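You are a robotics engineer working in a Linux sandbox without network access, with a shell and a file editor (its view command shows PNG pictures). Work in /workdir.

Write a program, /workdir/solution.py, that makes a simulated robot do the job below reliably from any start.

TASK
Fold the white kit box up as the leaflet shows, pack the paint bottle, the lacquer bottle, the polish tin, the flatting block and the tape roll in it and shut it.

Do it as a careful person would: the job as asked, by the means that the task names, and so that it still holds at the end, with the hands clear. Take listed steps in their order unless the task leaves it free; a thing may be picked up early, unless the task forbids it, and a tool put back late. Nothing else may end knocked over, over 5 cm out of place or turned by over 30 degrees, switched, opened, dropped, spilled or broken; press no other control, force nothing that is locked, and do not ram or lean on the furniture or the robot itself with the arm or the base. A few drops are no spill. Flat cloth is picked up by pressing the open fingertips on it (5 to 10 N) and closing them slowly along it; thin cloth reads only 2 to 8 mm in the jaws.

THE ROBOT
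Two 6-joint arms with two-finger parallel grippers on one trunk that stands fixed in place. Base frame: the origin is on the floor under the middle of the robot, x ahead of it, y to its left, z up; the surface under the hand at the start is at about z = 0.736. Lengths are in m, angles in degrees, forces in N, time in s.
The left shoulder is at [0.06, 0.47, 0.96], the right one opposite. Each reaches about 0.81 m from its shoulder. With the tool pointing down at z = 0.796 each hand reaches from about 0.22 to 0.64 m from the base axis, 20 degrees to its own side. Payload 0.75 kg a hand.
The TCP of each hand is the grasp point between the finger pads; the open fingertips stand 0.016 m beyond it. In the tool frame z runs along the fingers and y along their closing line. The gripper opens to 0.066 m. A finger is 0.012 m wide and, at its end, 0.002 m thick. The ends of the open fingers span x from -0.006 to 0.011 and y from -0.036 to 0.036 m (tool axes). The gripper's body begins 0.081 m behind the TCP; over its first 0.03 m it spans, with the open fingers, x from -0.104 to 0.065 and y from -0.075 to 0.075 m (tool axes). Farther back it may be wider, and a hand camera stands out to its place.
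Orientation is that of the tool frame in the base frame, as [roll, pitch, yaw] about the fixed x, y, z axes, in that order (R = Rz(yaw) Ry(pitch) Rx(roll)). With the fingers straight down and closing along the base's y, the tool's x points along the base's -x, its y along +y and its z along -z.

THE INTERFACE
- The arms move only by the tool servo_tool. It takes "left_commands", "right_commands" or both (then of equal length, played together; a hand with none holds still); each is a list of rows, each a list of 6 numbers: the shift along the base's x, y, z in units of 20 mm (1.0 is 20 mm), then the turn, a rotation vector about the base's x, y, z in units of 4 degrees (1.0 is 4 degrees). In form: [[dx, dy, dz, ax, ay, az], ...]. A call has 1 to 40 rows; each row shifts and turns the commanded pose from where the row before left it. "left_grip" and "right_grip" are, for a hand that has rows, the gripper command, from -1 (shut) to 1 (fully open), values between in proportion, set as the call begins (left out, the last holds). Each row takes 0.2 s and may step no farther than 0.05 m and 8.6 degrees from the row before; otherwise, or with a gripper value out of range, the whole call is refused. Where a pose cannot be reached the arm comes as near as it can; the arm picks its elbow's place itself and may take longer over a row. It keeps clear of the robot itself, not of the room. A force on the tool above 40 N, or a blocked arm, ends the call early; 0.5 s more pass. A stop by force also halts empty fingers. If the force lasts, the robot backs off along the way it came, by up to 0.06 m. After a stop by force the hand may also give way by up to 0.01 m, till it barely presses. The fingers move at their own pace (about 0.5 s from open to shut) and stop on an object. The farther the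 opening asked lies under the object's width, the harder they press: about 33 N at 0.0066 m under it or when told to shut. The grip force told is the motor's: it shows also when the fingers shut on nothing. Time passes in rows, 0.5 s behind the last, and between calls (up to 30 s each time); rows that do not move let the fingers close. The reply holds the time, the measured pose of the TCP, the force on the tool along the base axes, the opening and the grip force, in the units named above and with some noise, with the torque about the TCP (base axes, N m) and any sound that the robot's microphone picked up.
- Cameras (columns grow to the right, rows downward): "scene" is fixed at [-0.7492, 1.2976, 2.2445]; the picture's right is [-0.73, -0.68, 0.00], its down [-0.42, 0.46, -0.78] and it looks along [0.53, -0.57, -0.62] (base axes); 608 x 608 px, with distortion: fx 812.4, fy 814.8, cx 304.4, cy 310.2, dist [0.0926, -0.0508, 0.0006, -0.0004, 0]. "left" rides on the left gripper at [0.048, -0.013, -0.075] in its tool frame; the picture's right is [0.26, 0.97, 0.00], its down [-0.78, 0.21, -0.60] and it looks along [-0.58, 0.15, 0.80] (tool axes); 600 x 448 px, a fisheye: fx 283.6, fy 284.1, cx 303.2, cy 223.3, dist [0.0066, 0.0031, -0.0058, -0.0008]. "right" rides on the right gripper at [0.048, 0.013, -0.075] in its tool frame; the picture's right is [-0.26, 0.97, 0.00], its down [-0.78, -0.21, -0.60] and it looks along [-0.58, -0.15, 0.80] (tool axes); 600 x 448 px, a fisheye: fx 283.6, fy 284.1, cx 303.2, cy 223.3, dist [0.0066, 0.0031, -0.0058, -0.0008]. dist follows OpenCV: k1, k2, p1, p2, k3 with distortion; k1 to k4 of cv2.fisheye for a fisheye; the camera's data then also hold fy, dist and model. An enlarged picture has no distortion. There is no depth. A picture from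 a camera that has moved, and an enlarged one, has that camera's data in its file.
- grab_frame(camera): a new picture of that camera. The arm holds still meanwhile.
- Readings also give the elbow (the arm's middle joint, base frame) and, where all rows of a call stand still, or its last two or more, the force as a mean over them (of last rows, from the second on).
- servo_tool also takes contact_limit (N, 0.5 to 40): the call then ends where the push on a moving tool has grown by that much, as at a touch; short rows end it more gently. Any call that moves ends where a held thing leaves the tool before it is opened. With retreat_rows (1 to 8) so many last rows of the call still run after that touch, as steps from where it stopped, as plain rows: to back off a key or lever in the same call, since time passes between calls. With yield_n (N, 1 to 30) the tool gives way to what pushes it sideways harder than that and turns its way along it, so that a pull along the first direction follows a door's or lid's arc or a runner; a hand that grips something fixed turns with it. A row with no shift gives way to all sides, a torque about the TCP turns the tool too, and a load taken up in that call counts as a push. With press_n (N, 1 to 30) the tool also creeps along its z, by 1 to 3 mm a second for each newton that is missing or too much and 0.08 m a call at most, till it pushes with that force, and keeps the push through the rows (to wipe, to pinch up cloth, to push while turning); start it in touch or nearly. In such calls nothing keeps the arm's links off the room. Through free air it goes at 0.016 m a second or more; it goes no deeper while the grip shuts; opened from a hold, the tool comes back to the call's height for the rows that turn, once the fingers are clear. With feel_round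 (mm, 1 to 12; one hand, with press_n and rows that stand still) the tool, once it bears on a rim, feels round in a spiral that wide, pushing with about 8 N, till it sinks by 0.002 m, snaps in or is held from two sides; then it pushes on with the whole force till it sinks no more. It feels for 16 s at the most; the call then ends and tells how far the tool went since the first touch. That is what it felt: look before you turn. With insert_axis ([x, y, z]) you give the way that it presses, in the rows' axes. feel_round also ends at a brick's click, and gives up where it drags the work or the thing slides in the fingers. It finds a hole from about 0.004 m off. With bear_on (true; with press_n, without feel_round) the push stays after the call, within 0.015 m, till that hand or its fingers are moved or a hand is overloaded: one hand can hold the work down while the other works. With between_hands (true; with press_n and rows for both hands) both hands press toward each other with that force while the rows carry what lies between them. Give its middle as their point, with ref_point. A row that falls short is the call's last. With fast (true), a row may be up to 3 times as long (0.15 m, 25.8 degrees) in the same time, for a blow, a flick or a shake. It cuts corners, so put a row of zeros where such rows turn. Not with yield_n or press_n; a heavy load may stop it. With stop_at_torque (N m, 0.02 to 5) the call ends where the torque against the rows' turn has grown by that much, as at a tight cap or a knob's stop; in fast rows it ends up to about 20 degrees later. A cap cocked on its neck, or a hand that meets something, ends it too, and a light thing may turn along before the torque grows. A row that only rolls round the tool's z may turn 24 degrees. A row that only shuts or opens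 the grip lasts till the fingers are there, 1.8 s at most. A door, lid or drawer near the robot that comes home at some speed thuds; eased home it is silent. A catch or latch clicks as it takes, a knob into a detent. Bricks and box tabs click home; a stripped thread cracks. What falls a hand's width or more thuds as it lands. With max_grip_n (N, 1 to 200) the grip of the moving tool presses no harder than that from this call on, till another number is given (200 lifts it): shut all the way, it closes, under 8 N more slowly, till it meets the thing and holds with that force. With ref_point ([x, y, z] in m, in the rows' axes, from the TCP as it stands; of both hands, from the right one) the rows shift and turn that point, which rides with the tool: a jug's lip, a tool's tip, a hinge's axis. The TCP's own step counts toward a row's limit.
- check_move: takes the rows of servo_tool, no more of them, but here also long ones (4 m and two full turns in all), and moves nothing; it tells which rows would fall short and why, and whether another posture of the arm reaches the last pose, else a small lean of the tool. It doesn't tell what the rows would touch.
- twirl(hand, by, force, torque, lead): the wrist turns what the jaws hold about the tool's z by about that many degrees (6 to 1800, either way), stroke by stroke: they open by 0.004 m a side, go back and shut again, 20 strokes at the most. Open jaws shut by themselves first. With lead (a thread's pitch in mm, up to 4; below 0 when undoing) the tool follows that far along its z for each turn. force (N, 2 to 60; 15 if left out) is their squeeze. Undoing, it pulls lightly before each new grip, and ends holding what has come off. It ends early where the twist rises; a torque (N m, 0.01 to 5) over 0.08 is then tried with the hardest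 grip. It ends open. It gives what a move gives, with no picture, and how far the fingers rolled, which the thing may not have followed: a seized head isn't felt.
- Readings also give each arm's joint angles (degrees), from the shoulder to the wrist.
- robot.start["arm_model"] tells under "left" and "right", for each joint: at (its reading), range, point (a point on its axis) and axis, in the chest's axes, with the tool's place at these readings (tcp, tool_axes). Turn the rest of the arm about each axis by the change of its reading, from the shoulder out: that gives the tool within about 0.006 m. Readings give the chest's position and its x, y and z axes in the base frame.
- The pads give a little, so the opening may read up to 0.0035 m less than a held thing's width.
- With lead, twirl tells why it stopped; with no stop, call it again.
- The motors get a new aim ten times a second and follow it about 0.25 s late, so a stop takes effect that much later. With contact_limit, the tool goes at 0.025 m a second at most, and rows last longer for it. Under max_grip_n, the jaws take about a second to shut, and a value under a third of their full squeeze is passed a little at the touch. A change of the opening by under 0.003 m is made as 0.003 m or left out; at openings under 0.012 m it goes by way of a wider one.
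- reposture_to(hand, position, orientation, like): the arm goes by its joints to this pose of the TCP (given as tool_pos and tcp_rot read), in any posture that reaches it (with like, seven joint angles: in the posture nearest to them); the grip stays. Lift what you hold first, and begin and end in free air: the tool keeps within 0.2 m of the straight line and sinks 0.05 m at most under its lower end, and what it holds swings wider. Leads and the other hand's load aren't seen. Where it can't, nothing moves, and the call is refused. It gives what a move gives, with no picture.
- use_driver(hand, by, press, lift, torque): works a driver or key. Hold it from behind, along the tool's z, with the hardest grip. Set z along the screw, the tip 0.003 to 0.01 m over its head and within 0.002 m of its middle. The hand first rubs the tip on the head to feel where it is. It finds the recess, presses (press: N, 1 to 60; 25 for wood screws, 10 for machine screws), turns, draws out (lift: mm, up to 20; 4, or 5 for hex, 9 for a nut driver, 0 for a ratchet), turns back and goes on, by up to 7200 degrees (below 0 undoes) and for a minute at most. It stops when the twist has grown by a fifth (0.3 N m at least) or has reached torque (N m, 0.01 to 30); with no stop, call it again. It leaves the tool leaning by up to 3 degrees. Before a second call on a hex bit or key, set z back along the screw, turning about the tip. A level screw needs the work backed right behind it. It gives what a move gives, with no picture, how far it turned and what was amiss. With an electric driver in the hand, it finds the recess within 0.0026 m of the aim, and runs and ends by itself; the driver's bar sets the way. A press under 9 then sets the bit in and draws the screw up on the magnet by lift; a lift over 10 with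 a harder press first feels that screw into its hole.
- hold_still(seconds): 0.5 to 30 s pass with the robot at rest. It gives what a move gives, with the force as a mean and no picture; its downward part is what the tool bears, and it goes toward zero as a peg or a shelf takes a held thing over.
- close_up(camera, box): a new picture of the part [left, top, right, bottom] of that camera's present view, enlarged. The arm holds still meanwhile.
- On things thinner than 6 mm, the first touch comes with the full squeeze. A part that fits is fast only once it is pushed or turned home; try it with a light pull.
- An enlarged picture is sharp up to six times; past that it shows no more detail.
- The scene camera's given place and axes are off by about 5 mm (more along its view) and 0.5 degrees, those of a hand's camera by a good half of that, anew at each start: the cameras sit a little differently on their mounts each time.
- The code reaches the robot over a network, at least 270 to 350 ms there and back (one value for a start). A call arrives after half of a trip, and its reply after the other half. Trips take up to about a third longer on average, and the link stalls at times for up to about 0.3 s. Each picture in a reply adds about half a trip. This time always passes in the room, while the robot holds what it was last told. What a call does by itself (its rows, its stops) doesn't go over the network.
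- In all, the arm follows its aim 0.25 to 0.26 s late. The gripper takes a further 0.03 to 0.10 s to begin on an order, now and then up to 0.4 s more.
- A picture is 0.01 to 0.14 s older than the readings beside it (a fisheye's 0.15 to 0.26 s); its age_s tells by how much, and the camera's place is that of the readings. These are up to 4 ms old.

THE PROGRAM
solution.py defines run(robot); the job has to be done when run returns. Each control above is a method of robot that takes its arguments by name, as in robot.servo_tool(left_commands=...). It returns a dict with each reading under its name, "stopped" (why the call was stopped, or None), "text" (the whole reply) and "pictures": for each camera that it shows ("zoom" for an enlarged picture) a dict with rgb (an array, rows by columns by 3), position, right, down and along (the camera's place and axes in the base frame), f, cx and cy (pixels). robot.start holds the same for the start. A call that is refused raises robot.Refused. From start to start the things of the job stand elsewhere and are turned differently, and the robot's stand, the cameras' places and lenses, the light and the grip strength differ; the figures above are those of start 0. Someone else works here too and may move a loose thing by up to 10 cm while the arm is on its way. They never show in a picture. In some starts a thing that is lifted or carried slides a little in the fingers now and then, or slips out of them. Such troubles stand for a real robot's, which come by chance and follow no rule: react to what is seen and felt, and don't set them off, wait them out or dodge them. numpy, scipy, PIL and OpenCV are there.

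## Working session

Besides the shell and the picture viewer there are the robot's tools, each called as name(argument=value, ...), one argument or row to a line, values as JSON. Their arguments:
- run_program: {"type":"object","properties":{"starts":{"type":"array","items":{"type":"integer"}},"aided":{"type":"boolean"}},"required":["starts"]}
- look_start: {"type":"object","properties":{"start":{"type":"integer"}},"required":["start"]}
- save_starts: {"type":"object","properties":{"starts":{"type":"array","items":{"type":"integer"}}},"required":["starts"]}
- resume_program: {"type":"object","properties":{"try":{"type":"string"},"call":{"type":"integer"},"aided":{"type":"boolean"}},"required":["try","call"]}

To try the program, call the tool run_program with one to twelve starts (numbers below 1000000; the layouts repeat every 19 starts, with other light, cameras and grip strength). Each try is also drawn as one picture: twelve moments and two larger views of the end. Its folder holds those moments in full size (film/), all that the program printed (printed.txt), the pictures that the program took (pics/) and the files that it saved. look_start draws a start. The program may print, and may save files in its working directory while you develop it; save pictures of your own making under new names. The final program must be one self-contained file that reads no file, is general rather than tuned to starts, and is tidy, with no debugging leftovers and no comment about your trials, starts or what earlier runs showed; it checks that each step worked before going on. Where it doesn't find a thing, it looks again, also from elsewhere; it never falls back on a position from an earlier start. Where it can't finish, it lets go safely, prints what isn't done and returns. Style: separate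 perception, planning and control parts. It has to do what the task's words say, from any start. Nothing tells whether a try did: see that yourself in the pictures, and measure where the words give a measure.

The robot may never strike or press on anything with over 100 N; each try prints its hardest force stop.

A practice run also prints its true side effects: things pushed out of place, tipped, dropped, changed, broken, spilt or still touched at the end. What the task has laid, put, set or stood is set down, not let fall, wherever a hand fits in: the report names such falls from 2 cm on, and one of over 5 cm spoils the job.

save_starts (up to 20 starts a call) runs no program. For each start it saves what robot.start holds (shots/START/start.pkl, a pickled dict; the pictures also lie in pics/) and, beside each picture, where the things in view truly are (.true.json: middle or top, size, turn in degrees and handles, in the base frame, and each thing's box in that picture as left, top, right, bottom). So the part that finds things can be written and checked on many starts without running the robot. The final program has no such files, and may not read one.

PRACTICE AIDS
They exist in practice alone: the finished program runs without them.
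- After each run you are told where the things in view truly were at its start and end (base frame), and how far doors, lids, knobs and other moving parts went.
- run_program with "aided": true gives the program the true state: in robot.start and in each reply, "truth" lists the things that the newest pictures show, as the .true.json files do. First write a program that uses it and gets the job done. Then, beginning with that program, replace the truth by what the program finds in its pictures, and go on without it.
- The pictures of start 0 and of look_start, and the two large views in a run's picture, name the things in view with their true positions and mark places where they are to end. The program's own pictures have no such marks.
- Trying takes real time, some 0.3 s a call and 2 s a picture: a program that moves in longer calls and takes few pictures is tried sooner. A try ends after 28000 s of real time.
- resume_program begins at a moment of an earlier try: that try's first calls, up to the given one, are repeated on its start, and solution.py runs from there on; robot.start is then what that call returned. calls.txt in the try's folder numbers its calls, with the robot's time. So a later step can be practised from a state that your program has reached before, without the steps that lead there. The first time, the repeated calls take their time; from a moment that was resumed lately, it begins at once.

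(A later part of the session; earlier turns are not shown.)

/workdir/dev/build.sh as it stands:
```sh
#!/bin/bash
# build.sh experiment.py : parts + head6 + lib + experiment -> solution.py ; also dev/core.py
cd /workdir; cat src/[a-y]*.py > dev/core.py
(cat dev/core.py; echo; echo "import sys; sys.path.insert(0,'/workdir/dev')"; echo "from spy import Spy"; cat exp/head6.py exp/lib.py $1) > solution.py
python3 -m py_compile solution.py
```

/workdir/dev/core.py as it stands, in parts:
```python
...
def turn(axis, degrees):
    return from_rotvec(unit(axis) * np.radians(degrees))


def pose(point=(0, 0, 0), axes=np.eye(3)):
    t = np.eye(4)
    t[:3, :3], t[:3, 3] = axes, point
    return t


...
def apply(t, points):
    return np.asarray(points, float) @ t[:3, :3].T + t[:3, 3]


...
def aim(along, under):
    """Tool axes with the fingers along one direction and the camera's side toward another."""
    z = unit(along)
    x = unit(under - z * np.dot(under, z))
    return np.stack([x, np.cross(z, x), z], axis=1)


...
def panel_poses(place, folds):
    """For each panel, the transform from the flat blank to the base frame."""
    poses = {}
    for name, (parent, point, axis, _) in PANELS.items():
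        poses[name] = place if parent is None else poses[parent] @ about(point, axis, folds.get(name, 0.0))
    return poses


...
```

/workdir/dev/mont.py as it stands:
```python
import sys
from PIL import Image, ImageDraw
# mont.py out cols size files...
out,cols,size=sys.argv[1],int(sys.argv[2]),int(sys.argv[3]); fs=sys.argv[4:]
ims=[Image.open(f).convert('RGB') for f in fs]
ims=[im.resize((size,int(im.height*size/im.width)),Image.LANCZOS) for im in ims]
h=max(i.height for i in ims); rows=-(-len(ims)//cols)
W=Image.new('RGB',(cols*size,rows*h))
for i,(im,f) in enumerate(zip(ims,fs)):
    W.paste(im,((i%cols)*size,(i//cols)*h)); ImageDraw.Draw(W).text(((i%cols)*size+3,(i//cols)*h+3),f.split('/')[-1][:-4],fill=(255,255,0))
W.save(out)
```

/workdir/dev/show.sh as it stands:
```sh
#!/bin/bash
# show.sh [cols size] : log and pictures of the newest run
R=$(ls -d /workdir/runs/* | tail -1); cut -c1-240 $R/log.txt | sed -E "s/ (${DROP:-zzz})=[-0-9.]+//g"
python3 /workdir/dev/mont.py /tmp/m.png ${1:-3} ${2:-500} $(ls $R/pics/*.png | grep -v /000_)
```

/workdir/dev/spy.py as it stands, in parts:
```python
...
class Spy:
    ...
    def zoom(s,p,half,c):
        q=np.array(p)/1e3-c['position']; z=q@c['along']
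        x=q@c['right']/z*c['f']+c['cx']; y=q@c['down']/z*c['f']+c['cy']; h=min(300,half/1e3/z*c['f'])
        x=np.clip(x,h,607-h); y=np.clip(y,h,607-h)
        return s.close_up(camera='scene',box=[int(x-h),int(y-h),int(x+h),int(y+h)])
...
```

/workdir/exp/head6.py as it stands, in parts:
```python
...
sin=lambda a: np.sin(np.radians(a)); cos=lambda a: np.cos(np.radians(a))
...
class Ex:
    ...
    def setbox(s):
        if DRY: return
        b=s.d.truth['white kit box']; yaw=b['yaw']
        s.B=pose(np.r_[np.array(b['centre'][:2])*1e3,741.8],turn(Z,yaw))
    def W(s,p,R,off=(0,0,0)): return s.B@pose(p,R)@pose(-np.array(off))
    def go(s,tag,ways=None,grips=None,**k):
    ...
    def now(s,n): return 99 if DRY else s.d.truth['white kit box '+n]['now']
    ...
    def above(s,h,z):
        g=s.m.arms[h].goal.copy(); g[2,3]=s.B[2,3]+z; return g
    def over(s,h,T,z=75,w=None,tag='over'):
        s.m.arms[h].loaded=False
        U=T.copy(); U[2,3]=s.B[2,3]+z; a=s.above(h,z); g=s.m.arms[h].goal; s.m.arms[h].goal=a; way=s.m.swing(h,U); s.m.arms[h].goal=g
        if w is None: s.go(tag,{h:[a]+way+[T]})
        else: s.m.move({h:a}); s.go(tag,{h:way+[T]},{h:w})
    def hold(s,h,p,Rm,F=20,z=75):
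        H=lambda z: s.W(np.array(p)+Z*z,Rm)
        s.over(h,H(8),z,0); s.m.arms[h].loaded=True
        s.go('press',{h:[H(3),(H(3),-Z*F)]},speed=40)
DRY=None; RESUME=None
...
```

```bash
cd /workdir && ls runs/043_start6; cat exp/e17.py; for r in 042 043 044; do echo == $r; cut -c1-230 runs/${r}_start6/log.txt | sed -E "s/ (fw|iw|ls|rs|wt)=[-0-9.]+//g" | tail -14; done
```

```text
calls.txt
film
film.png
log.pkl
log.txt
pics
printed.txt
solution.py
states.pkl
RESUME=(45,217)
def main(e):
    A=e.m.arms; W=e.W; e.setbox()
    for h in HANDS: e.m.restart(h)
    e.hold(R,[0,-84,50],aim([0.1,0.8,-1],-Y),15)
    e.go('away',{L:pose(Y*50)@A[L].tip}); e.zoom([0,150,50],200); e.d.hold_still(seconds=5); e.go('x',{L:A[L].goal})
    RL=aim([0.05,-0.6,-1],-X)
    def on(name,b,l,p,f=100): return apply(panel_poses(np.eye(4),{'back':b,'lid':l,'flap':f})[name],p)
    K=lambda b,l,o=0: W(on('lid',b,l,[0,302,-1.5])+Y*o,aim([0.05,-1.1,-1],-X),(0,-14,-30))
    e.go('low',{L:W([0,330,8],RL)}); e.go('low',{L:W([0,295,8],RL)})
    for b in (20,35,50,65):
        e.go('p%d'%b,{L:[K(a,0) for a in range(15,b+1,5)]},speed=80)
        e.go('rel',{L:K(12,0)})
== 042
209 p30 l [ 31 266 91] e[1 0 1] F[ 0 0 -8] w0 | lfe=89.8 llw=100.4 lid=-0.8 lf=99.6 rlw=97.9 box [402, -31, 742] 0 0
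210 p70 l [ 32 176 178] e[2 0 2] F[ 0 1 -8] w0 | lbe=87.3 lfe=89.8 lid=-0.8 rbe=88.2 rlw=97.9 box [402, -31, 742] 0 0
211 p105 l [ 33 68 193] e[3 0 0] F[-12 9 -2] w0 | bw=0.6 lbe=87.3 lfe=89.8 rbe=88.2 rlw=97.9 box [402, -31, 742] 0 0
213 p126 l [ 31 20 150] e[1 0 0] F[-12 12 -2] w0 | bw=0.6 lbe=87.3 lfe=89.8 rbe=88.2 rlw=97.9 box [402, -31, 742] 0 0
214 p147 l [ 30 -14 120] e[0 0 1] F[-11 14 1] w0 | bw=0.6 lbe=87.3 lfe=89.8 rbe=88.2 rlw=97.9 box [402, -31, 742] 0 0
215 p160 l [ 29 -27 96] e[-1 0 1] F[-11 14 2] w0 | bw=0.6 lbe=87.3 lfe=89.8 lid=-0.8 rbe=88.1 box [402, -31, 742] 0 0
216 p167 l [ 30 -31 82] e[0 0 1] F[-12 14 2] w0 | bw=0.6 lbe=87.3 lfe=89.8 lid=-0.8 rbe=88.1 box [402, -31, 742] 0 0
218 off r [ -44 -138 82] e[1 2 2] F[ 9 8 -7] w0 | bw=0.8 lbe=87.3 lfe=89.6 lid=-1.1 rbe=88.1 box [402, -31, 742] 0 0
219 p174 l [ 30 -33 67] e[0 1 1] F[-11 13 4] w0 | bw=0.8 lbe=87.3 lfe=89.6 lid=-1.1 rbe=88.1 box [402, -31, 742] 0 0
220 p180 l [ 30 -34 54] e[0 1 0] F[-12 15 5] w0 | bw=0.8 lbe=87.3 lfe=89.6 lid=-1.1 rbe=88.1 box [402, -31, 742] 0 0
221 p184 l [ 30 -35 46] e[0 1 0] F[1 0 5] w0 | bw=0.8 lbe=87.3 lfe=89.6 lid=-1.1 rbe=88.1 box [402, -31, 742] 0 0
222 press l [ 26 -28 28] e[ -4 7 -18] F[ 2 -2 4] w0 | bw=0.8 lbe=87.3 lfe=89.6 lid=-1.1 rbe=88.1 box [402, -31, 742] 0 0
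225 up l [ 30 -35 148] e[ 0 0 -2] F[ 2 -2 -6] w0 | bw=0.8 lbe=87.3 lfe=89.6 rbe=88.1 rlw=97.9 box [402, -31, 742] 0 0
228 x l [ 30 -36 150] e[ 0 0 -1] F[ 3 -3 -6] w0 | bw=0.8 lbe=87.3 lfe=89.6 rbe=88.1 rlw=97.9 box [402, -31, 742] 0 0
== 043
212 p70 l [ 35 175 158] e[3 0 0] F[ 1 2 -7] w0 | llw=100.4 lid=51.2 lf=89.5 rlw=97.9 box [402, -30, 742] 0 0
214 p90 l [ 31 123 162] e[1 1 0] F[-10 8 1] w0 | llw=100.4 lid=71.5 lf=89.5 rbe=88.2 rlw=97.9 box [402, -30, 742] 0 0
215 p110 l [ 33 79 131] e[3 1 4] F[-11 10 5] w0 | llw=100.4 lid=84.0 lf=89.5 rbe=128.3 rlw=97.9 box [402, -30, 742] 0 0
216 p127 l [ 33 50 111] e[3 2 0] F[-9 10 3] w0 | llw=110.3 lid=100.6 lf=89.5 rbe=153.7 rlw=108.2 box [402, -30, 742] 0 0
217 p147 l [ 32 14 105] e[2 1 0] F[-10 13 2] w0 | lid=110.9 lf=89.5 rbe=162.5 rlw=108.1 box [402, -30, 742] 0 0
218 p160 l [ 32 -15 95] e[2 1 1] F[-12 15 1] w0 | lid=119.4 lf=89.5 rbe=169.0 rlw=106.8 box [402, -30, 742] 0 0
219 p167 l [ 34 -30 86] e[4 1 3] F[-12 16 2] w0 | lid=123.6 lf=89.5 rbe=172.0 rlw=106.6 box [402, -30, 742] 0 0
221 off r [ -43 -138 81] e[2 2 1] F[ 9 8 -8] w0 | llw=106.6 lid=124.1 lf=89.5 rbe=172.0 rlw=106.5 box [401, -32, 742] 0 0
222 p174 l [ 34 -37 78] e[ 4 -3 12] F[-12 14 9] w0 | llw=115.8 lid=125.4 lf=89.5 rbe=172.0 rlw=115.5 box [402, -34, 742] 0 0
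223 p180 l [ 36 -42 76] e[ 6 -6 22] F[-11 15 14] w0 | llw=119.2 lid=125.5 lf=89.5 rbe=172.0 rlw=118.9 box [405, -38, 742] 0 0
224 p184 l [ 37 -44 75] e[ 7 -9 29] F[ 1 0 18] w0 | llw=120.9 lid=125.3 lf=89.5 rbe=172.0 rlw=120.9 box [405, -39, 742] 0 0
225 press l [ 37 -45 74] e[ 7 -9 29] F[ 5 -6 19] w0 | llw=121.7 lid=125.1 lf=89.5 rbe=172.0 rlw=121.7 box [405, -39, 742] 0 0
228 up l [ 30 -36 149] e[ 0 -1 -1] F[ 4 -6 -5] w0 | lfe=89.9 lid=77.1 lf=89.5 rlw=97.9 box [400, -49, 742] -2 0
231 x l [ 30 -36 149] e[ 0 0 -2] F[ 3 -3 -6] w0 | lfe=89.9 lid=77.1 lf=89.5 rlw=97.9 box [400, -49, 742] -2 0
== 044
201 over r [-1 9 8] e[-1 -1 0] F[-8 -9 7] w0 | lbe=87.3 lid=0.9 lf=93.7 rbe=88.2 box [401, -31, 742] 0 0
202 press r [ 0 11 5] e[0 1 2] F[12 10 25] w0 | lbe=87.3 lid=0.9 lf=93.6 rbe=88.2 box [401, -31, 742] 0 0
203 lift l [ 2 200 199] e[2 1 1] F[-11 8 -6] w2 | bw=49.5 lbe=87.3 lid=9.8 lf=37.7 rbe=88.2 box [402, -32, 742] 0 0
204 lift l [ 1 115 231] e[ 1 -1 3] F[-16 19 -13] w2 | bw=75.1 lbe=88.4 lid=8.0 lf=18.6 rbe=88.4 box [402, -32, 742] 0 0
205 lift l [-15 93 215] e[-15 61 -8] F[15 -1 7] w2 | bw=42.2 lbe=87.6 lid=57.8 lf=9.7 rbe=88.6 box [394, -27, 743] 4 0
   # 9 stopped in row 11 (right hand): the force on the tool passed its limit at 40 N (the readings are from after the stop); the commanded pose is now the measured one ['stopped in row 11 (right hand): the force on the tool passe
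208 lower STOP l [ -7 154 214] e[0 0 0] F[-10 14 -4] w2 | bw=41.4 lbe=87.6 lf=23.8 rbe=88.6 box [398, -30, 742] 1 0
```

```bash
cd /workdir && cat > exp/e18.py <<'E'
RESUME=(45,205)
def main(e):
    A=e.m.arms; W=e.W; e.setbox()
    e.folds.update({'side+':90,'side-':90})
    def on(name,b,l,p,f=100): return apply(panel_poses(np.eye(4),{'back':b,'lid':l,'flap':f})[name],p)
    G=lambda b,l,f,T=0: (W(on('flap',b,l,[0,322,0],f),turn(X,b+l+f-90)@aim([0.05,0,-1],-X)),np.array([0,cos(b+l),sin(b+l)])*T)
    e.d.hold_still(seconds=12)
    e.folds.update(back=45,lid=0,flap=50)
    e.go('lower',{L:[G(60,10,25),G(45,2,50)]},speed=80)
    e.go('open',None,{L:30},rest=4); e.go('back',{L:A[L].goal@pose(-Z*45)}); e.zoom([0,100,100],200)
    b,l=(45,0) if DRY else (e.now('back wall'),e.now('lid'))
    RL=lambda lean: aim([0.05,-lean,-1],-X)
    K=lambda f: W(on('flap',b,l,[0,332,-3],f),RL(0.3))
    e.go('shut',{L:pose([0,20,40])@K(20)},{L:5}); A[L].loaded=True
    for f in (20,70,90,105,60): e.go('f%d'%f,{L:K(f)},speed=50)
    e.zoom([0,100,100],200); e.folds.update(flap=100)
    T=lambda b,l,lean,r=150,w=5,d=3: W(on('lid',b,l,[0,137.4+r,-d]),RL(lean),(0,-w/2,0))
    e.go('behind',{L:T(b,l,1.3,150,5,25)})
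    e.setbox(); e.hold(R,[0,-84,50],aim([0.1,0.8,-1],-Y),15)
    for b,l,r in ((55,15,150),(62,30,120),(65,30,70),(68,30,40)): e.folds.update(back=b,lid=l); e.go('p%d'%(b+l),{L:T(b,l,1.2,r)},speed=60)
    e.zoom([0,100,50],200)
    e.folds.update(back=80,lid=35); e.go('open',{L:T(80,35,1.2,35,50)},{L:50},speed=60)
    for b,l,lean in ((90,45,1.2),(90,60,1.0),(90,70,0.8)): e.folds.update(back=b,lid=l); e.go('p%d'%(b+l),{L:T(b,l,lean,35,50)},speed=60)
    e.zoom([0,0,30],150)
    for b,l,lean in ((90,80,0.7),(90,92,0.6),(90,100,0.6)): e.go('p%d'%(b+l),{L:(T(b,l,lean,39,50),-Z*4)},speed=40)
    e.zoom([0,0,30],150); e.d.hold_still(seconds=12)
    e.go('up',{L:pose(Y*60)@e.above(L,150)},speed=40); e.zoom([0,0,30],150)
E
dev/build.sh exp/e18.py && python3 dev/dry.py
```

```text
(no output)
```

resume_program(
  try="045_start6",
  call=205,
  aided=true,
)

```text
start 6: the program ran to its end; ended at 606 s after 33 calls; force stops 0; side effects: kit box lid is still touched; kit box roll is still touched; picture: runs/047_start6/film.png
truly, at the start (base frame, m): white kit box middle [0.39, -0.05, 0.742], turned 0.0 degrees; paint bottle middle [0.35, -0.336, 0.751], turned -85.0 degrees; white kit box inside top [0.39, -0.049, 0.743], turned 0.0 degrees; lacquer bottle middle [0.384, -0.455, 0.751], turned -91.0 degrees; polish tin middle [0.49, -0.34, 0.75], turned 131.0 degrees; flatting block middle [0.283, 0.336, 0.75], turned -37.0 degrees; tape roll middle [0.444, 0.369, 0.749], turned 100.0 degrees; white kit box back wall middle [0.39, 0.062, 0.742], turned to -0.0 degrees (shut 90.0, open 0.0); white kit box left back ear middle [0.268, 0.062, 0.742], turned to 0.0 degrees (shut 90.0, open 0.0); white kit box lid middle [0.39, 0.169, 0.742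], turned to 0.0 degrees (shut 90.0, open 0.0); white kit box left lid wing middle [0.279, 0.172, 0.742], turned to 0.0 degrees (shut 90.0, open 0.0); white kit box left side middle [0.268, -0.05, 0.742], turned to 0.0 degrees (shut 90.0, open 0.0); white kit box right back ear middle [0.512, 0.061, 0.742], turned to 0.0 degrees (shut 90.0, open 0.0); white kit box right lid wing middle [0.502, 0.172, 0.742], turned to 0.0 degrees (shut 90.0, open 0.0); white kit box left front ear middle [0.268, -0.163, 0.742], turned to -0.0 degrees (shut 90.0, open 0.0); white kit box right side middle [0.512, -0.05, 0.742], turned to 0.0 degrees (shut 90.0, open 0.0)
truly, at the end (base frame, m): white kit box middle [0.402, -0.052, 0.742], turned -2.0 degrees; paint bottle middle [0.35, -0.336, 0.751], turned -85.0 degrees; lacquer bottle middle [0.384, -0.455, 0.751], turned -91.0 degrees; polish tin middle [0.49, -0.34, 0.75], turned 131.0 degrees; flatting block middle [0.283, 0.336, 0.75], turned -37.0 degrees; tape roll middle [0.444, 0.369, 0.749], turned 100.0 degrees; white kit box wall top middle [0.399, -0.135, 0.794], turned to 80.0 degrees (shut 90.0, open 0.0); white kit box inner wall middle [0.4, -0.131, 0.769], turned to 99.1 degrees (shut 90.0, open 0.0); white kit box front wall middle [0.399, -0.139, 0.768], turned to 90.0 degrees (shut 90.0, open 0.0); white kit box lid middle [0.406, 0.07, 0.864], turned to 33.3 degrees (shut 90.0, open 0.0); white kit box lid flap middle [0.405, 0.061, 0.962], turned to 42.8 degrees (shut 90.0, open 0.0); white kit box left lid wing middle [0.317, 0.053, 0.869], turned to 100.3 degrees (shut 90.0, open 0.0); white kit box right lid wing middle [0.494, 0.048, 0.869], turned to 97.8 degrees (shut 90.0, open 0.0); white kit box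 left side middle [0.305, -0.049, 0.768], turned to 88.8 degrees (shut 90.0, open 0.0); white kit box right side middle [0.499, -0.055, 0.768], turned to 88.7 degrees (shut 90.0, open 0.0); white kit box back wall middle [0.405, 0.05, 0.763], turned to 53.4 degrees (shut 90.0, open 0.0)
truly, parts that move: white kit box back wall turns from 90 (shut) to 0 (open) degrees: -0 at the start, -0 to 91.2 on the way, 53.4 at the end; white kit box left back ear turns from 90 (shut) to 0 (open) degrees: 0 at the start, 0 to 107.2 on the way, 107.2 at the end; white kit box lid turns from 90 (shut) to 0 (open) degrees: 0 at the start, -2.1 to 58.1 on the way, 33.3 at the end; white kit box left lid wing turns from 90 (shut) to 0 (open) degrees: 0 at the start, 0 to 100.4 on the way, 100.3 at the end; white kit box left side turns from 90 (shut) to 0 (open) degrees: 0 at the start, 0 to 88.8 on the way, 88.8 at the end; white kit box right back ear turns from 90 (shut) to 0 (open) degrees: 0 at the start, 0 to 107.3 on the way, 107.3 at the end; white kit box right lid wing turns from 90 (shut) to 0 (open) degrees: 0 at the start, 0 to 97.9 on the way, 97.8 at the end; white kit box left front ear turns from 90 (shut) to 0 (open) degrees: -0 at the start, -0 to -0 on the way, -0 at the end
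```

```bash
cd /workdir && DROP='fw|iw|ls|rs|wt|lfe|rfe' dev/show.sh 3 420
```

```text
207 lower l [ 2 229 177] e[ 2 -2 0] F[ 16 -14 -3] w2 | bw=45.7 lbe=87.6 lid=1.7 lf=48.9 rbe=88.6 box [402, -31, 742] 0 0
208 open l [ 1 231 178] e[1 0 2] F[ 13 -10 -1] w30 | bw=41.9 lbe=87.6 lid=0.6 lf=48.1 rbe=88.6 box [402, -31, 742] 0 0
209 back l [ -2 226 223] e[1 1 1] F[ 1 0 -6] w30 | bw=35.1 lbe=87.6 lf=46.4 rbe=88.6 box [402, -31, 742] 0 0
211 shut l [ 1 302 191] e[ 1 -1 5] F[12 -4 0] w6 | bw=35.1 lbe=87.6 lf=46.4 rbe=88.6 box [402, -31, 742] 0 0
212 f20 l [ 0 283 147] e[0 1 0] F[2 1 5] w6 | bw=35.1 lbe=87.6 lf=46.4 rbe=88.6 box [402, -31, 742] 0 0
213 f70 l [ 1 257 155] e[1 1 1] F[-11 6 0] w6 | bw=37.1 lbe=87.6 lf=65.1 rbe=88.6 box [402, -31, 742] 0 0
214 f90 l [ 1 248 152] e[1 2 2] F[-8 8 2] w5 | bw=37.1 lbe=87.6 lf=83.3 rbe=88.6 box [402, -31, 742] 0 0
215 f105 l [ 1 241 147] e[1 1 1] F[-9 8 2] w5 | bw=37.0 lbe=87.6 lf=100.9 rbe=88.6 box [402, -31, 742] 0 0
216 f60 l [ 1 261 157] e[ 1 -1 2] F[12 -6 -2] w6 | bw=37.6 lbe=87.6 lf=55.1 rbe=88.6 box [402, -31, 742] 0 0
218 behind l [ 2 269 92] e[2 2 0] F[0 5 7] w6 | bw=23.1 lbe=87.6 lid=-0.7 lf=127.0 rbe=88.6 box [402, -31, 742] 0 0
220 over r [ 1 -82 57] e[ 1 2 -1] F[2 1 4] w0 | bw=26.3 llw=100.4 lid=-2.1 lf=51.3 rlw=97.9 box [400, -50, 742] -1 0
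221 press r [ -1 -85 49] e[-1 -1 -4] F[ 4 3 18] w0 | bw=26.3 llw=100.4 lid=-2.1 lf=51.2 rlw=97.9 box [400, -50, 742] -1 0
222 p70 l [ 1 172 183] e[1 0 4] F[ 2 1 -7] w6 | bw=58.9 llw=100.4 lid=3.1 lf=51.3 rlw=97.9 box [401, -51, 742] -1 0
223 p92 l [ 0 111 163] e[0 0 0] F[-10 7 2] w6 | bw=54.2 llw=100.4 lid=31.3 lf=51.1 rlw=97.9 box [401, -51, 742] -1 0
224 p95 l [ 1 107 115] e[1 0 1] F[2 0 5] w6 | bw=54.7 llw=100.3 lid=30.3 lf=51.1 rlw=97.9 box [401, -51, 742] -1 0
225 p98 l [ 0 105 84] e[ 0 0 -1] F[-4 4 4] w6 | bw=55.2 lbe=87.5 llw=100.3 lid=28.7 rbe=88.5 rlw=97.9 box [401, -51, 742] -1 0
227 open l [ 0 99 62] e[ 0 0 -1] F[-8 8 6] w50 | bw=66.6 lbe=87.7 llw=100.3 lid=31.7 rbe=88.5 rlw=97.8 box [401, -51, 742] -1 0
228 p135 l [ 0 80 58] e[0 0 0] F[-8 10 5] w50 | bw=80.6 lbe=88.9 llw=100.3 lid=31.7 rbe=88.9 rlw=97.8 box [401, -51, 742] -1 0
229 p150 l [ 1 76 54] e[1 1 0] F[-7 8 6] w50 | bw=85.3 lbe=89.2 lid=36.6 rbe=89.2 box [401, -51, 742] -1 0
230 p160 l [ 1 74 52] e[1 0 2] F[ 0 1 -5] w50 | bw=89.1 lbe=89.5 lid=38.2 lf=50.9 rbe=89.5 box [401, -51, 742] -1 0
232 p170 l [ 0 68 48] e[ 0 -1 2] F[-6 8 9] w51 | bw=90.5 lbe=90.1 llw=100.3 lid=55.8 lf=50.9 rbe=90.1 box [401, -51, 742] -1 0
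233 p182 l [ 2 68 49] e[ 2 -1 9] F[-13 18 20] w50 | bw=90.8 lbe=95.6 llw=100.3 lid=58.1 lf=41.8 rbe=95.8 box [401, -51, 742] -1 0
234 p190 l [ 2 67 49] e[ 2 -2 15] F[-10 18 24] w50 | bw=91.1 lbe=104.4 llw=100.3 lid=57.7 lf=42.4 rbe=104.5 box [401, -51, 742] -1 0
237 up l [ 0 127 150] e[ 0 -2 0] F[11 -9 -4] w50 | bw=53.3 llw=100.3 lid=33.3 lf=42.8 rlw=97.8 box [402, -52, 742] -2 0
```

View /tmp/m.png

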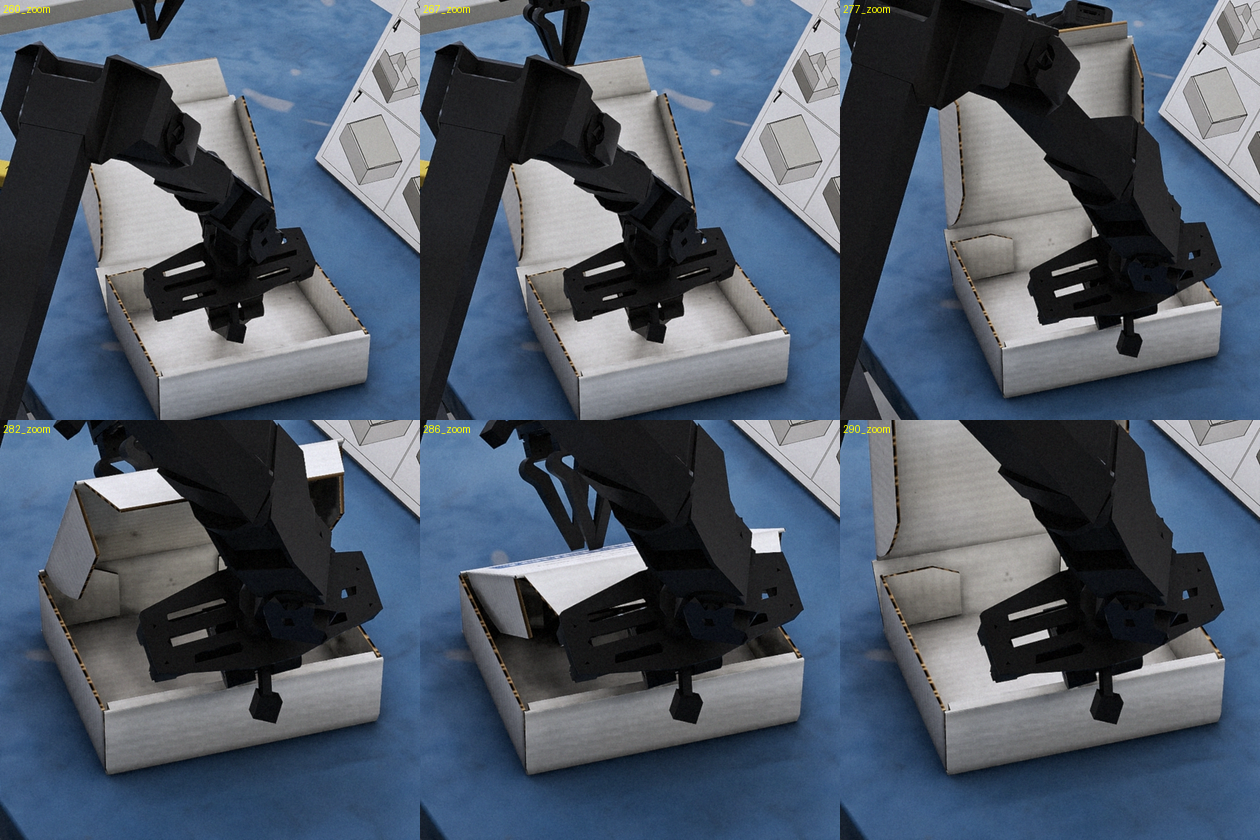

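```bash
cd /workdir && cat > exp/e19.py <<'E'
RESUME=(47,229)
def main(e):
    A=e.m.arms; W=e.W; e.setbox()
    e.folds.update({'side+':90,'side-':90,'flap':51})
    def on(name,b,l,p,f=100): return apply(panel_poses(np.eye(4),{'back':b,'lid':l,'flap':f})[name],p)
    RL=lambda lean: aim([0.05,-lean,-1],-X)
    T=lambda b,l,lean,r=150,w=5,d=3: W(on('lid',b,l,[0,137.4+r,-d]),RL(lean),(0,-w/2,0))
    RR=aim([0.1,1.2,-1],-X)
    S=lambda v,z: W([0,v,z],RR,(0,-25,0))
    e.go('off',{R:[pose([0,-30,20])@A[R].tip,S(-120,50)]})
    e.go('stop',{R:[S(-100,30),S(-89,32)]},{R:50},speed=50)
    for b,l,lean in ((90,70,0.8),(90,80,0.7),(90,88,0.6)): e.folds.update(back=b,lid=l-20); e.go('p%d'%(b+l),{L:T(b,l,lean,37,50)},speed=60)
    e.zoom([0,0,30],150)
    for b,l,lean in ((90,94,0.6),(90,100,0.5),(90,106,0.5)): e.go('p%d'%(b+l),{L:T(b,l,lean,39,50)},speed=40); e.zoom([0,0,30],150)
E
dev/build.sh exp/e19.py && python3 dev/dry.py
```

```text
(no output)
```

resume_program(
  try="047_start6",
  call=229,
  aided=true,
)

```text
start 6: the program ran to its end; ended at 599 s after 12 calls; force stops 0; side effects: kit box roll is still touched; kit box lid is still touched; picture: runs/048_start6/film.png
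truly, at the start (base frame, m): white kit box middle [0.39, -0.05, 0.742], turned 0.0 degrees; paint bottle middle [0.35, -0.336, 0.751], turned -85.0 degrees; white kit box inside top [0.39, -0.049, 0.743], turned 0.0 degrees; lacquer bottle middle [0.384, -0.455, 0.751], turned -91.0 degrees; polish tin middle [0.49, -0.34, 0.75], turned 131.0 degrees; flatting block middle [0.283, 0.336, 0.75], turned -37.0 degrees; tape roll middle [0.444, 0.369, 0.749], turned 100.0 degrees; white kit box back wall middle [0.39, 0.062, 0.742], turned to -0.0 degrees (shut 90.0, open 0.0); white kit box left back ear middle [0.268, 0.062, 0.742], turned to 0.0 degrees (shut 90.0, open 0.0); white kit box lid middle [0.39, 0.169, 0.742], turned to 0.0 degrees (shut 90.0, open 0.0); white kit box left lid wing middle [0.279, 0.172, 0.742], turned to 0.0 degrees (shut 90.0, open 0.0); white kit box left side middle [0.268, -0.05, 0.742], turned to 0.0 degrees (shut 90.0, open 0.0); white kit box right back ear middle [0.512, 0.061, 0.742], turned to 0.0 degrees (shut 90.0, open 0.0); white kit box right lid wing middle [0.502, 0.172, 0.742], turned to 0.0 degrees (shut 90.0, open 0.0); white kit box left front ear middle [0.268, -0.163, 0.742], turned to -0.0 degrees (shut 90.0, open 0.0); white kit box right side middle [0.512, -0.05, 0.742], turned to 0.0 degrees (shut 90.0, open 0.0)
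truly, at the end (base frame, m): white kit box middle [0.398, -0.113, 0.742], turned -2.0 degrees; paint bottle middle [0.35, -0.336, 0.751], turned -85.0 degrees; white kit box inside top [0.398, -0.111, 0.743], turned -2.0 degrees; lacquer bottle middle [0.384, -0.455, 0.751], turned -91.0 degrees; polish tin middle [0.49, -0.34, 0.75], turned 131.0 degrees; flatting block middle [0.283, 0.336, 0.75], turned -37.0 degrees; tape roll middle [0.444, 0.369, 0.749], turned 100.0 degrees; white kit box back wall middle [0.401, -0.016, 0.765], turned to 65.0 degrees (shut 90.0, open 0.0); white kit box wall top middle [0.395, -0.196, 0.794], turned to 80.4 degrees (shut 90.0, open 0.0); white kit box inner wall middle [0.395, -0.193, 0.769], turned to 98.7 degrees (shut 90.0, open 0.0); white kit box front wall middle [0.395, -0.2, 0.768], turned to 89.5 degrees (shut 90.0, open 0.0); white kit box lid middle [0.401, -0.006, 0.87], turned to 25.9 degrees (shut 90.0, open 0.0); white kit box right back ear middle [0.469, -0.031, 0.768], turned to 88.5 degrees (shut 90.0, open 0.0); white kit box left back ear middle [0.332, -0.026, 0.768], turned to 87.6 degrees (shut 90.0, open 0.0); white kit box right side middle [0.495, -0.116, 0.768], turned to 88.9 degrees (shut 90.0, open 0.0); white kit box left front ear middle [0.327, -0.194, 0.768], turned to 89.6 degrees (shut 90.0, open 0.0)
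truly, parts that move: white kit box back wall turns from 90 (shut) to 0 (open) degrees: -0 at the start, -0 to 85.3 on the way, 65 at the end; white kit box left back ear turns from 90 (shut) to 0 (open) degrees: 0 at the start, 0 to 89.2 on the way, 87.6 at the end; white kit box lid turns from 90 (shut) to 0 (open) degrees: 0 at the start, -2.1 to 36.6 on the way, 25.9 at the end; white kit box left lid wing turns from 90 (shut) to 0 (open) degrees: 0 at the start, 0 to 100.4 on the way, 100.3 at the end; white kit box left side turns from 90 (shut) to 0 (open) degrees: 0 at the start, 0 to 88.8 on the way, 88.8 at the end; white kit box right back ear turns from 90 (shut) to 0 (open) degrees: 0 at the start, 0 to 89.2 on the way, 88.5 at the end; white kit box right lid wing turns from 90 (shut) to 0 (open) degrees: 0 at the start, 0 to 97.9 on the way, 97.8 at the end; white kit box left front ear turns from 90 (shut) to 0 (open) degrees: -0 at the start, -0 to 89.9 on the way, 89.6 at the end
```

```bash
cd /workdir && DROP='fw|iw|ls|rs|wt|lfe|rfe' dev/show.sh 4 380
```

```text
230 off r [ -1 -104 68] e[-1 0 -1] F[1 2 4] w0 | bw=47.6 llw=100.3 lid=22.6 rbe=88.5 rlw=97.8 box [398, -113, 742] -2 0
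231 stop r [ 3 -71 58] e[3 2 7] F[-7 -6 11] w49 | bw=47.5 llw=100.3 lid=22.7 rlw=97.8 box [398, -113, 742] -2 0
232 p160 l [ 2 73 52] e[2 1 1] F[-9 10 4] w50 | bw=60.6 lbe=87.6 lid=25.3 rbe=88.5 box [398, -113, 742] -2 0
233 p170 l [ 2 71 48] e[2 0 2] F[-10 11 4] w50 | bw=62.6 lbe=87.6 lid=25.5 rbe=88.5 box [398, -113, 742] -2 0
234 p178 l [ 3 71 44] e[3 0 1] F[-6 8 4] w50 | bw=63.3 lbe=87.6 lid=25.6 rbe=88.5 box [398, -113, 742] -2 0
236 p184 l [ 3 68 40] e[3 0 2] F[-8 11 6] w50 | bw=66.1 lbe=87.7 lid=25.8 rbe=88.5 box [398, -113, 742] -2 0
238 p190 l [ 3 70 37] e[3 0 1] F[-10 13 4] w50 | bw=66.1 lbe=87.7 lid=24.7 rbe=88.5 box [398, -113, 742] -2 0
240 p196 l [ 1 70 33] e[1 0 1] F[ 3 -2 4] w50 | bw=65.2 lbe=87.6 lid=25.7 rbe=88.5 box [398, -113, 742] -2 0
```

View /tmp/m.png

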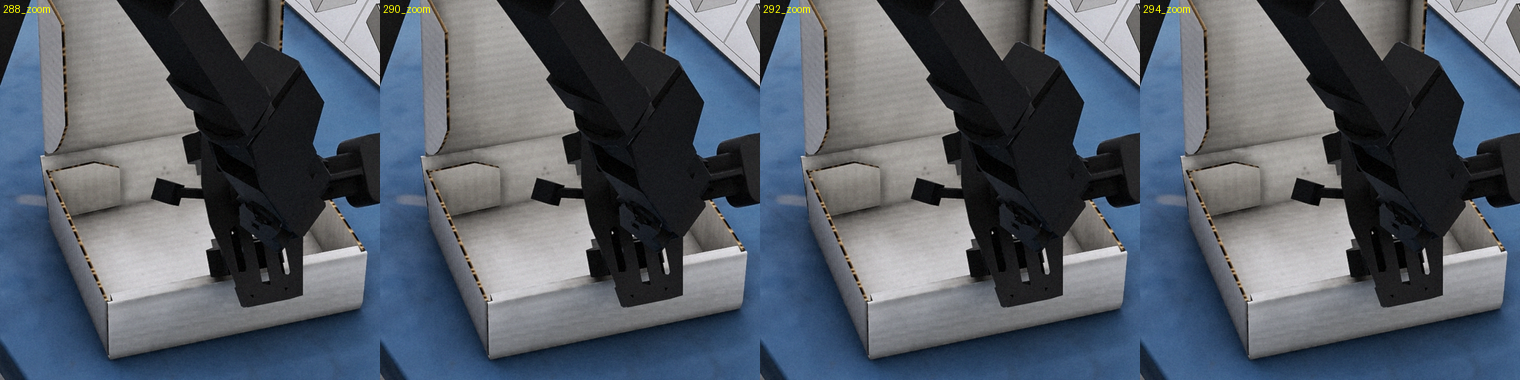

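```bash
cd /workdir && cat > exp/e19.py <<'E'
RESUME=(47,216)
def main(e):
    A=e.m.arms; W=e.W; e.setbox()
    e.folds.update({'side+':90,'side-':90,'flap':51})
    def on(name,b,l,p,f=100): return apply(panel_poses(np.eye(4),{'back':b,'lid':l,'flap':f})[name],p)
    RL=lambda lean: aim([0.05,-lean,-1],-X)
    T=lambda b,l,lean,r=150,w=5,d=3: W(on('lid',b,l,[0,137.4+r,-d]),RL(lean),(0,-w/2,0))
    RR=aim([0.1,1.2,-1],-Y)
    S=lambda v,z: W([0,v,z],RR,(-5,0,0))
    e.go('away',{L:W([0,320,130],RL(1.5))})
    e.over(R,S(-110,50),90,60)
    e.go('stop',{R:[S(-100,32),S(-89,32)]},speed=50); A[R].loaded=True
    e.go('behind',{L:[W([0,320,60],RL(1.5)),T(35,0,1.5,120,5,8)]})
    for b,l,r in ((55,15,120),(60,30,70),(62,30,40)): e.folds.update(back=b,lid=l); e.go('p%d'%(b+l),{L:T(b,l,1.2,r)},speed=60)
    e.folds.update(back=80,lid=35); e.go('open',{L:T(80,35,1.2,35,50)},{L:50},speed=60); e.setbox()
    for b,l,lean in ((90,45,1.2),(90,60,1.0),(90,70,0.8),(90,80,0.7),(90,88,0.6)): e.folds.update(back=b,lid=l-20); e.go('p%d'%(b+l),{L:T(b,l,lean,37,50)},speed=60)
    e.zoom([0,0,30],150)
    for b,l,lean in ((90,94,0.6),(90,100,0.5)): e.go('p%d'%(b+l),{L:T(b,l,lean,39,50)},speed=40); e.zoom([0,0,30],150)
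E
dev/build.sh exp/e19.py && python3 dev/dry.py
```

```text
(no output)
```

resume_program(
  try="047_start6",
  call=216,
  aided=true,
)

```text
start 6: the program ran to its end; ended at 590 s after 19 calls; force stops 0; side effects: kit box front is still touched; kit box lid is still touched; kit box flap is still touched; picture: runs/049_start6/film.png
truly, at the start (base frame, m): white kit box middle [0.39, -0.05, 0.742], turned 0.0 degrees; paint bottle middle [0.35, -0.336, 0.751], turned -85.0 degrees; white kit box inside top [0.39, -0.049, 0.743], turned 0.0 degrees; lacquer bottle middle [0.384, -0.455, 0.751], turned -91.0 degrees; polish tin middle [0.49, -0.34, 0.75], turned 131.0 degrees; flatting block middle [0.283, 0.336, 0.75], turned -37.0 degrees; tape roll middle [0.444, 0.369, 0.749], turned 100.0 degrees; white kit box back wall middle [0.39, 0.062, 0.742], turned to -0.0 degrees (shut 90.0, open 0.0); white kit box left back ear middle [0.268, 0.062, 0.742], turned to 0.0 degrees (shut 90.0, open 0.0); white kit box lid middle [0.39, 0.169, 0.742], turned to 0.0 degrees (shut 90.0, open 0.0); white kit box left lid wing middle [0.279, 0.172, 0.742], turned to 0.0 degrees (shut 90.0, open 0.0); white kit box left side middle [0.268, -0.05, 0.742], turned to 0.0 degrees (shut 90.0, open 0.0); white kit box right back ear middle [0.512, 0.061, 0.742], turned to 0.0 degrees (shut 90.0, open 0.0); white kit box right lid wing middle [0.502, 0.172, 0.742], turned to 0.0 degrees (shut 90.0, open 0.0); white kit box left front ear middle [0.268, -0.163, 0.742], turned to -0.0 degrees (shut 90.0, open 0.0); white kit box right side middle [0.512, -0.05, 0.742], turned to 0.0 degrees (shut 90.0, open 0.0)
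truly, at the end (base frame, m): white kit box middle [0.406, -0.034, 0.742], turned -1.0 degrees; paint bottle middle [0.35, -0.336, 0.751], turned -85.0 degrees; lacquer bottle middle [0.384, -0.455, 0.751], turned -91.0 degrees; polish tin middle [0.49, -0.34, 0.75], turned 131.0 degrees; flatting block middle [0.283, 0.336, 0.75], turned -37.0 degrees; tape roll middle [0.444, 0.369, 0.749], turned 100.0 degrees; white kit box front wall middle [0.405, -0.121, 0.768], turned to 89.6 degrees (shut 90.0, open 0.0); white kit box inner wall middle [0.405, -0.114, 0.769], turned to 100.0 degrees (shut 90.0, open 0.0); white kit box wall top middle [0.405, -0.117, 0.794], turned to 79.0 degrees (shut 90.0, open 0.0); white kit box back wall middle [0.407, 0.052, 0.768], turned to 90.5 degrees (shut 90.0, open 0.0); white kit box lid flap middle [0.404, -0.124, 0.82], turned to 46.6 degrees (shut 90.0, open 0.0); white kit box left front ear middle [0.337, -0.116, 0.768], turned to 89.6 degrees (shut 90.0, open 0.0); white kit box right back ear middle [0.475, 0.048, 0.768], turned to 90.2 degrees (shut 90.0, open 0.0); white kit box lid middle [0.406, -0.027, 0.812], turned to 75.8 degrees (shut 90.0, open 0.0); white kit box left back ear middle [0.338, 0.05, 0.768], turned to 90.1 degrees (shut 90.0, open 0.0); white kit box right lid wing middle [0.495, -0.036, 0.794], turned to 97.8 degrees (shut 90.0, open 0.0)
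truly, parts that move: white kit box back wall turns from 90 (shut) to 0 (open) degrees: -0 at the start, -0 to 90.5 on the way, 90.5 at the end; white kit box left back ear turns from 90 (shut) to 0 (open) degrees: 0 at the start, 0 to 90.1 on the way, 90.1 at the end; white kit box lid turns from 90 (shut) to 0 (open) degrees: 0 at the start, -0.5 to 75.8 on the way, 75.8 at the end; white kit box left lid wing turns from 90 (shut) to 0 (open) degrees: 0 at the start, 0 to 100.4 on the way, 100.3 at the end; white kit box left side turns from 90 (shut) to 0 (open) degrees: 0 at the start, 0 to 88.8 on the way, 88.8 at the end; white kit box right back ear turns from 90 (shut) to 0 (open) degrees: 0 at the start, 0 to 90.2 on the way, 90.2 at the end; white kit box right lid wing turns from 90 (shut) to 0 (open) degrees: 0 at the start, 0 to 97.9 on the way, 97.8 at the end; white kit box left front ear turns from 90 (shut) to 0 (open) degrees: -0 at the start, -0 to 90 on the way, 89.6 at the end
```

```bash
cd /workdir && DROP='fw|iw|ls|rs|wt|lfe|rfe' dev/show.sh 3 420
```

```text
217 away l [ -1 319 129] e[-1 -1 -1] F[1 0 4] w6 | bw=36.1 lbe=87.6 lf=46.4 rbe=88.6 box [402, -31, 742] 0 0
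219 over r [ 1 -113 44] e[ 1 0 -2] F[-5 -2 6] w60 | bw=34.3 llw=100.4 lid=-0.4 lf=46.4 box [399, -35, 742] 0 0
220 stop r [ 1 -92 27] e[ 0 0 -1] F[-8 -6 6] w60 | bw=34.9 lid=-0.5 lf=46.4 rlw=97.9 box [400, -30, 742] 0 0
221 behind l [ 1 232 91] e[1 0 1] F[-1 1 -8] w6 | bw=39.0 llw=100.4 lf=46.3 rlw=97.9 box [400, -30, 742] 0 0
222 p70 l [ 1 161 155] e[1 0 3] F[ 1 2 -7] w6 | bw=65.8 llw=100.4 lid=2.6 lf=46.3 rlw=97.9 box [400, -28, 746] 0 3
223 p90 l [ 1 118 114] e[1 1 2] F[-9 7 4] w6 | bw=74.7 llw=100.3 lid=4.7 lf=46.0 rlw=97.9 box [401, -30, 742] 0 0
224 p92 l [ 0 115 83] e[0 1 0] F[-9 7 5] w6 | bw=73.2 llw=100.3 lid=4.3 rbe=88.6 rlw=97.8 box [401, -30, 742] 0 0
225 open l [ 1 100 63] e[ 1 1 -1] F[-8 9 6] w50 | bw=90.5 lbe=90.0 lid=6.5 rbe=90.0 rlw=97.8 box [402, -30, 742] 0 0
226 p135 l [ 4 82 60] e[4 4 0] F[-8 13 5] w49 | bw=90.5 lbe=90.1 lid=32.0 rbe=90.1 rlw=97.8 box [404, -32, 743] 0 0
227 p150 l [ 4 77 55] e[4 3 1] F[-8 12 6] w50 | bw=90.5 lbe=90.1 lid=47.3 rbe=90.1 rlw=97.8 box [404, -32, 742] 0 0
228 p160 l [ 4 75 52] e[4 2 1] F[ 1 4 -1] w50 | bw=90.5 lbe=90.1 lid=60.1 lf=45.9 rbe=90.1 box [404, -32, 742] 0 0
229 p170 l [ 4 73 49] e[4 2 3] F[-7 11 6] w50 | bw=90.5 lbe=90.1 lid=68.8 lf=45.9 rbe=90.1 box [403, -32, 742] 0 0
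230 p178 l [ 4 72 47] e[4 1 5] F[-10 13 7] w50 | bw=90.5 lbe=90.1 lid=74.9 lf=46.0 rbe=90.1 box [403, -32, 742] 0 0
232 p184 l [ 6 69 47] e[6 1 8] F[-11 16 11] w49 | bw=90.5 lbe=90.1 lid=75.5 lf=46.5 rbe=90.1 box [405, -33, 742] -1 0
234 p190 l [ 7 69 48] e[ 7 -1 12] F[-13 18 14] w49 | bw=90.5 lbe=90.1 lid=75.8 lf=46.6 rbe=90.2 box [406, -34, 742] -1 0
```

View /tmp/m.png

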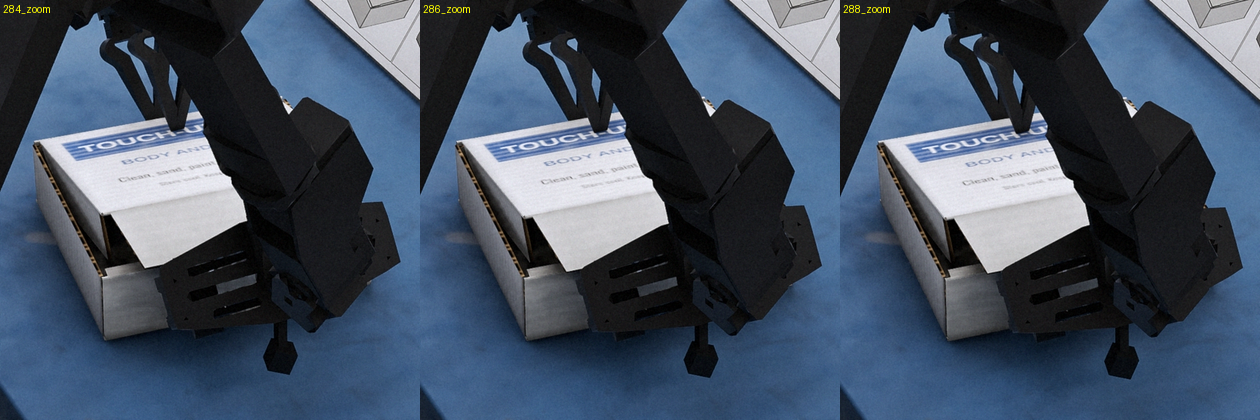

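```bash
cd /workdir && sed -n '/^RESUME=(/,$p' runs/043_start6/solution.py; cut -c1-230 runs/043_start6/log.txt | sed -E "s/ (fw|iw|ls|rs|wt)=[-0-9.]+//g" | head -10; sed -n '/^RESUME=(/,$p' runs/042_start6/solution.py | head -14
```

```text
RESUME=(42,202)
def main(e):
    A=e.m.arms; W=e.W; e.setbox()
    def on(name,b,l,p,f=100): return apply(panel_poses(np.eye(4),{'back':b,'lid':l,'flap':f})[name],p)
    G=lambda b,l: W(on('flap',b,l,[0,322,0],92),turn(X,b+l)@aim([0.05,0,-1],-X))
    e.go('lift',{L:[G(*a) for a in ((8,8),(12,18),(5,35),(0,48))]},speed=60); e.d.hold_still(seconds=3); e.zoom([0,150,0],200)
    e.go('lower',{L:[G(0,30),G(0,15)]},speed=60)
    e.go('open',None,{L:30},rest=4)
    RL=lambda lean: aim([0.1,-lean,-1],Y)
    T=lambda b,l,lean,r=150,d=3: W(on('lid',b,l,[30,137.4+r,-d]),RL(lean))
    K=lambda b,l,o=0: W(on('lid',b,l,[30,302,-1.5])+Y*o,RL(1.3),(-13,0,-25))
    e.over(L,K(0,12,35),130,0); A[L].loaded=True
    for b,l in ((0,12),(15,25),(35,35)): e.go('p%d'%(b+l),{L:K(b,l)},speed=80)
    e.zoom([0,100,50],200)
    for b,l,r in ((55,35,120),(75,35,80),(92,35,70),(92,55,90),(92,68,110),(92,75,120)): e.go('p%d'%(b+l),{L:T(b,l,np.interp(b+l,[90,150],[1.1,0.6]),r,6)},speed=60)
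    e.zoom([0,0,30],150)
    e.go('off',{R:W([-45,-140,80],aim([0.1,0.6,-1],-Y))})
    for b,l in ((92,82),(92,88),(92,92)): e.go('p%d'%(b+l),{L:T(b,l,0.6,120)},speed=40)
    e.go('press',{L:(T(92,92,0.6,120),-Z*5)},rest=3)
    e.zoom([0,0,30],150); e.d.hold_still(seconds=12)
    e.go('up',{L:e.above(L,150)},speed=40); e.zoom([0,0,30],150)
    e.d.hold_still(seconds=10); e.go('x',{L:e.above(L,151)})
203 lift l [ 3 233 138] e[3 3 3] F[-12 19 3] w2 | lbe=87.3 llw=100.4 lid=35.8 lf=93.8 rlw=97.9 box [402, -31, 742] 0 0
206 lower l [ 1 288 64] e[ 1 -1 2] F[11 -9 -5] w2 | llw=100.4 lid=15.4 lf=89.6 rlw=97.9 box [402, -30, 742] 0 0
207 open l [ 1 288 65] e[ 1 -1 2] F[11 -9 -5] w30 | llw=100.4 lid=14.9 lf=89.5 rlw=97.9 box [402, -30, 742] 0 0
209 over l [ 31 321 7] e[-2 -1 -1] F[-8 1 8] w0 | llw=100.4 lid=14.9 lf=89.5 rlw=97.9 box [402, -30, 742] 0 0
210 p12 l [ 32 287 7] e[-1 0 -1] F[-8 4 6] w0 | llw=100.4 lid=14.9 lf=89.5 rlw=97.9 box [402, -30, 742] 0 0
211 p40 l [ 34 252 95] e[2 1 2] F[ 0 1 -9] w0 | llw=100.4 lid=30.6 lf=89.5 rlw=97.9 box [402, -30, 742] 0 0
212 p70 l [ 35 175 158] e[3 0 0] F[ 1 2 -7] w0 | llw=100.4 lid=51.2 lf=89.5 rlw=97.9 box [402, -30, 742] 0 0
214 p90 l [ 31 123 162] e[1 1 0] F[-10 8 1] w0 | llw=100.4 lid=71.5 lf=89.5 rbe=88.2 rlw=97.9 box [402, -30, 742] 0 0
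215 p110 l [ 33 79 131] e[3 1 4] F[-11 10 5] w0 | llw=100.4 lid=84.0 lf=89.5 rbe=128.3 rlw=97.9 box [402, -30, 742] 0 0
216 p127 l [ 33 50 111] e[3 2 0] F[-9 10 3] w0 | llw=110.3 lid=100.6 lf=89.5 rbe=153.7 rlw=108.2 box [402, -30, 742] 0 0
RESUME=(41,192)
def main(e):
    A=e.m.arms; W=e.W; e.zoom([0,200,0],170); e.setbox()
    def on(name,b,l,p): return apply(panel_poses(np.eye(4),{'back':b,'lid':l,'flap':100})[name],p)
    G=lambda a,dz=0: W(on('flap',a*.6,a*.4,[0,322,0])+Z*dz,turn(X,a+5)@aim([0.05,0,-1],-X))
    e.go('up',{R:e.above(R,80)}); e.over(R,W([0,-60,90],aim([0.1,0.6,-1],-Y)),90); e.setbox()
    e.over(L,G(0),75,30); A[L].loaded=True
    e.go('shut',None,{L:0},rest=4)
    e.B=pose((400,-30,741.8)); e.go('drag',{L:G(0)},speed=60); e.setbox()
    e.hold(R,[-45,-84,50],aim([0.1,0.6,-1],-Y),10)
    e.go('lift',{L:[G(a) for a in (10,20,30)]},speed=60); e.zoom([0,150,0],200)
    e.go('open',None,{L:40},rest=4)
    T=lambda b,l,lean,r=150,d=3: W(on('lid',b,l,[30,137.4+r,-d]),aim([0.1,-lean,-1],Y))
    e.over(L,T(0,0,0.8,190,-12),140,0); A[L].loaded=True
```

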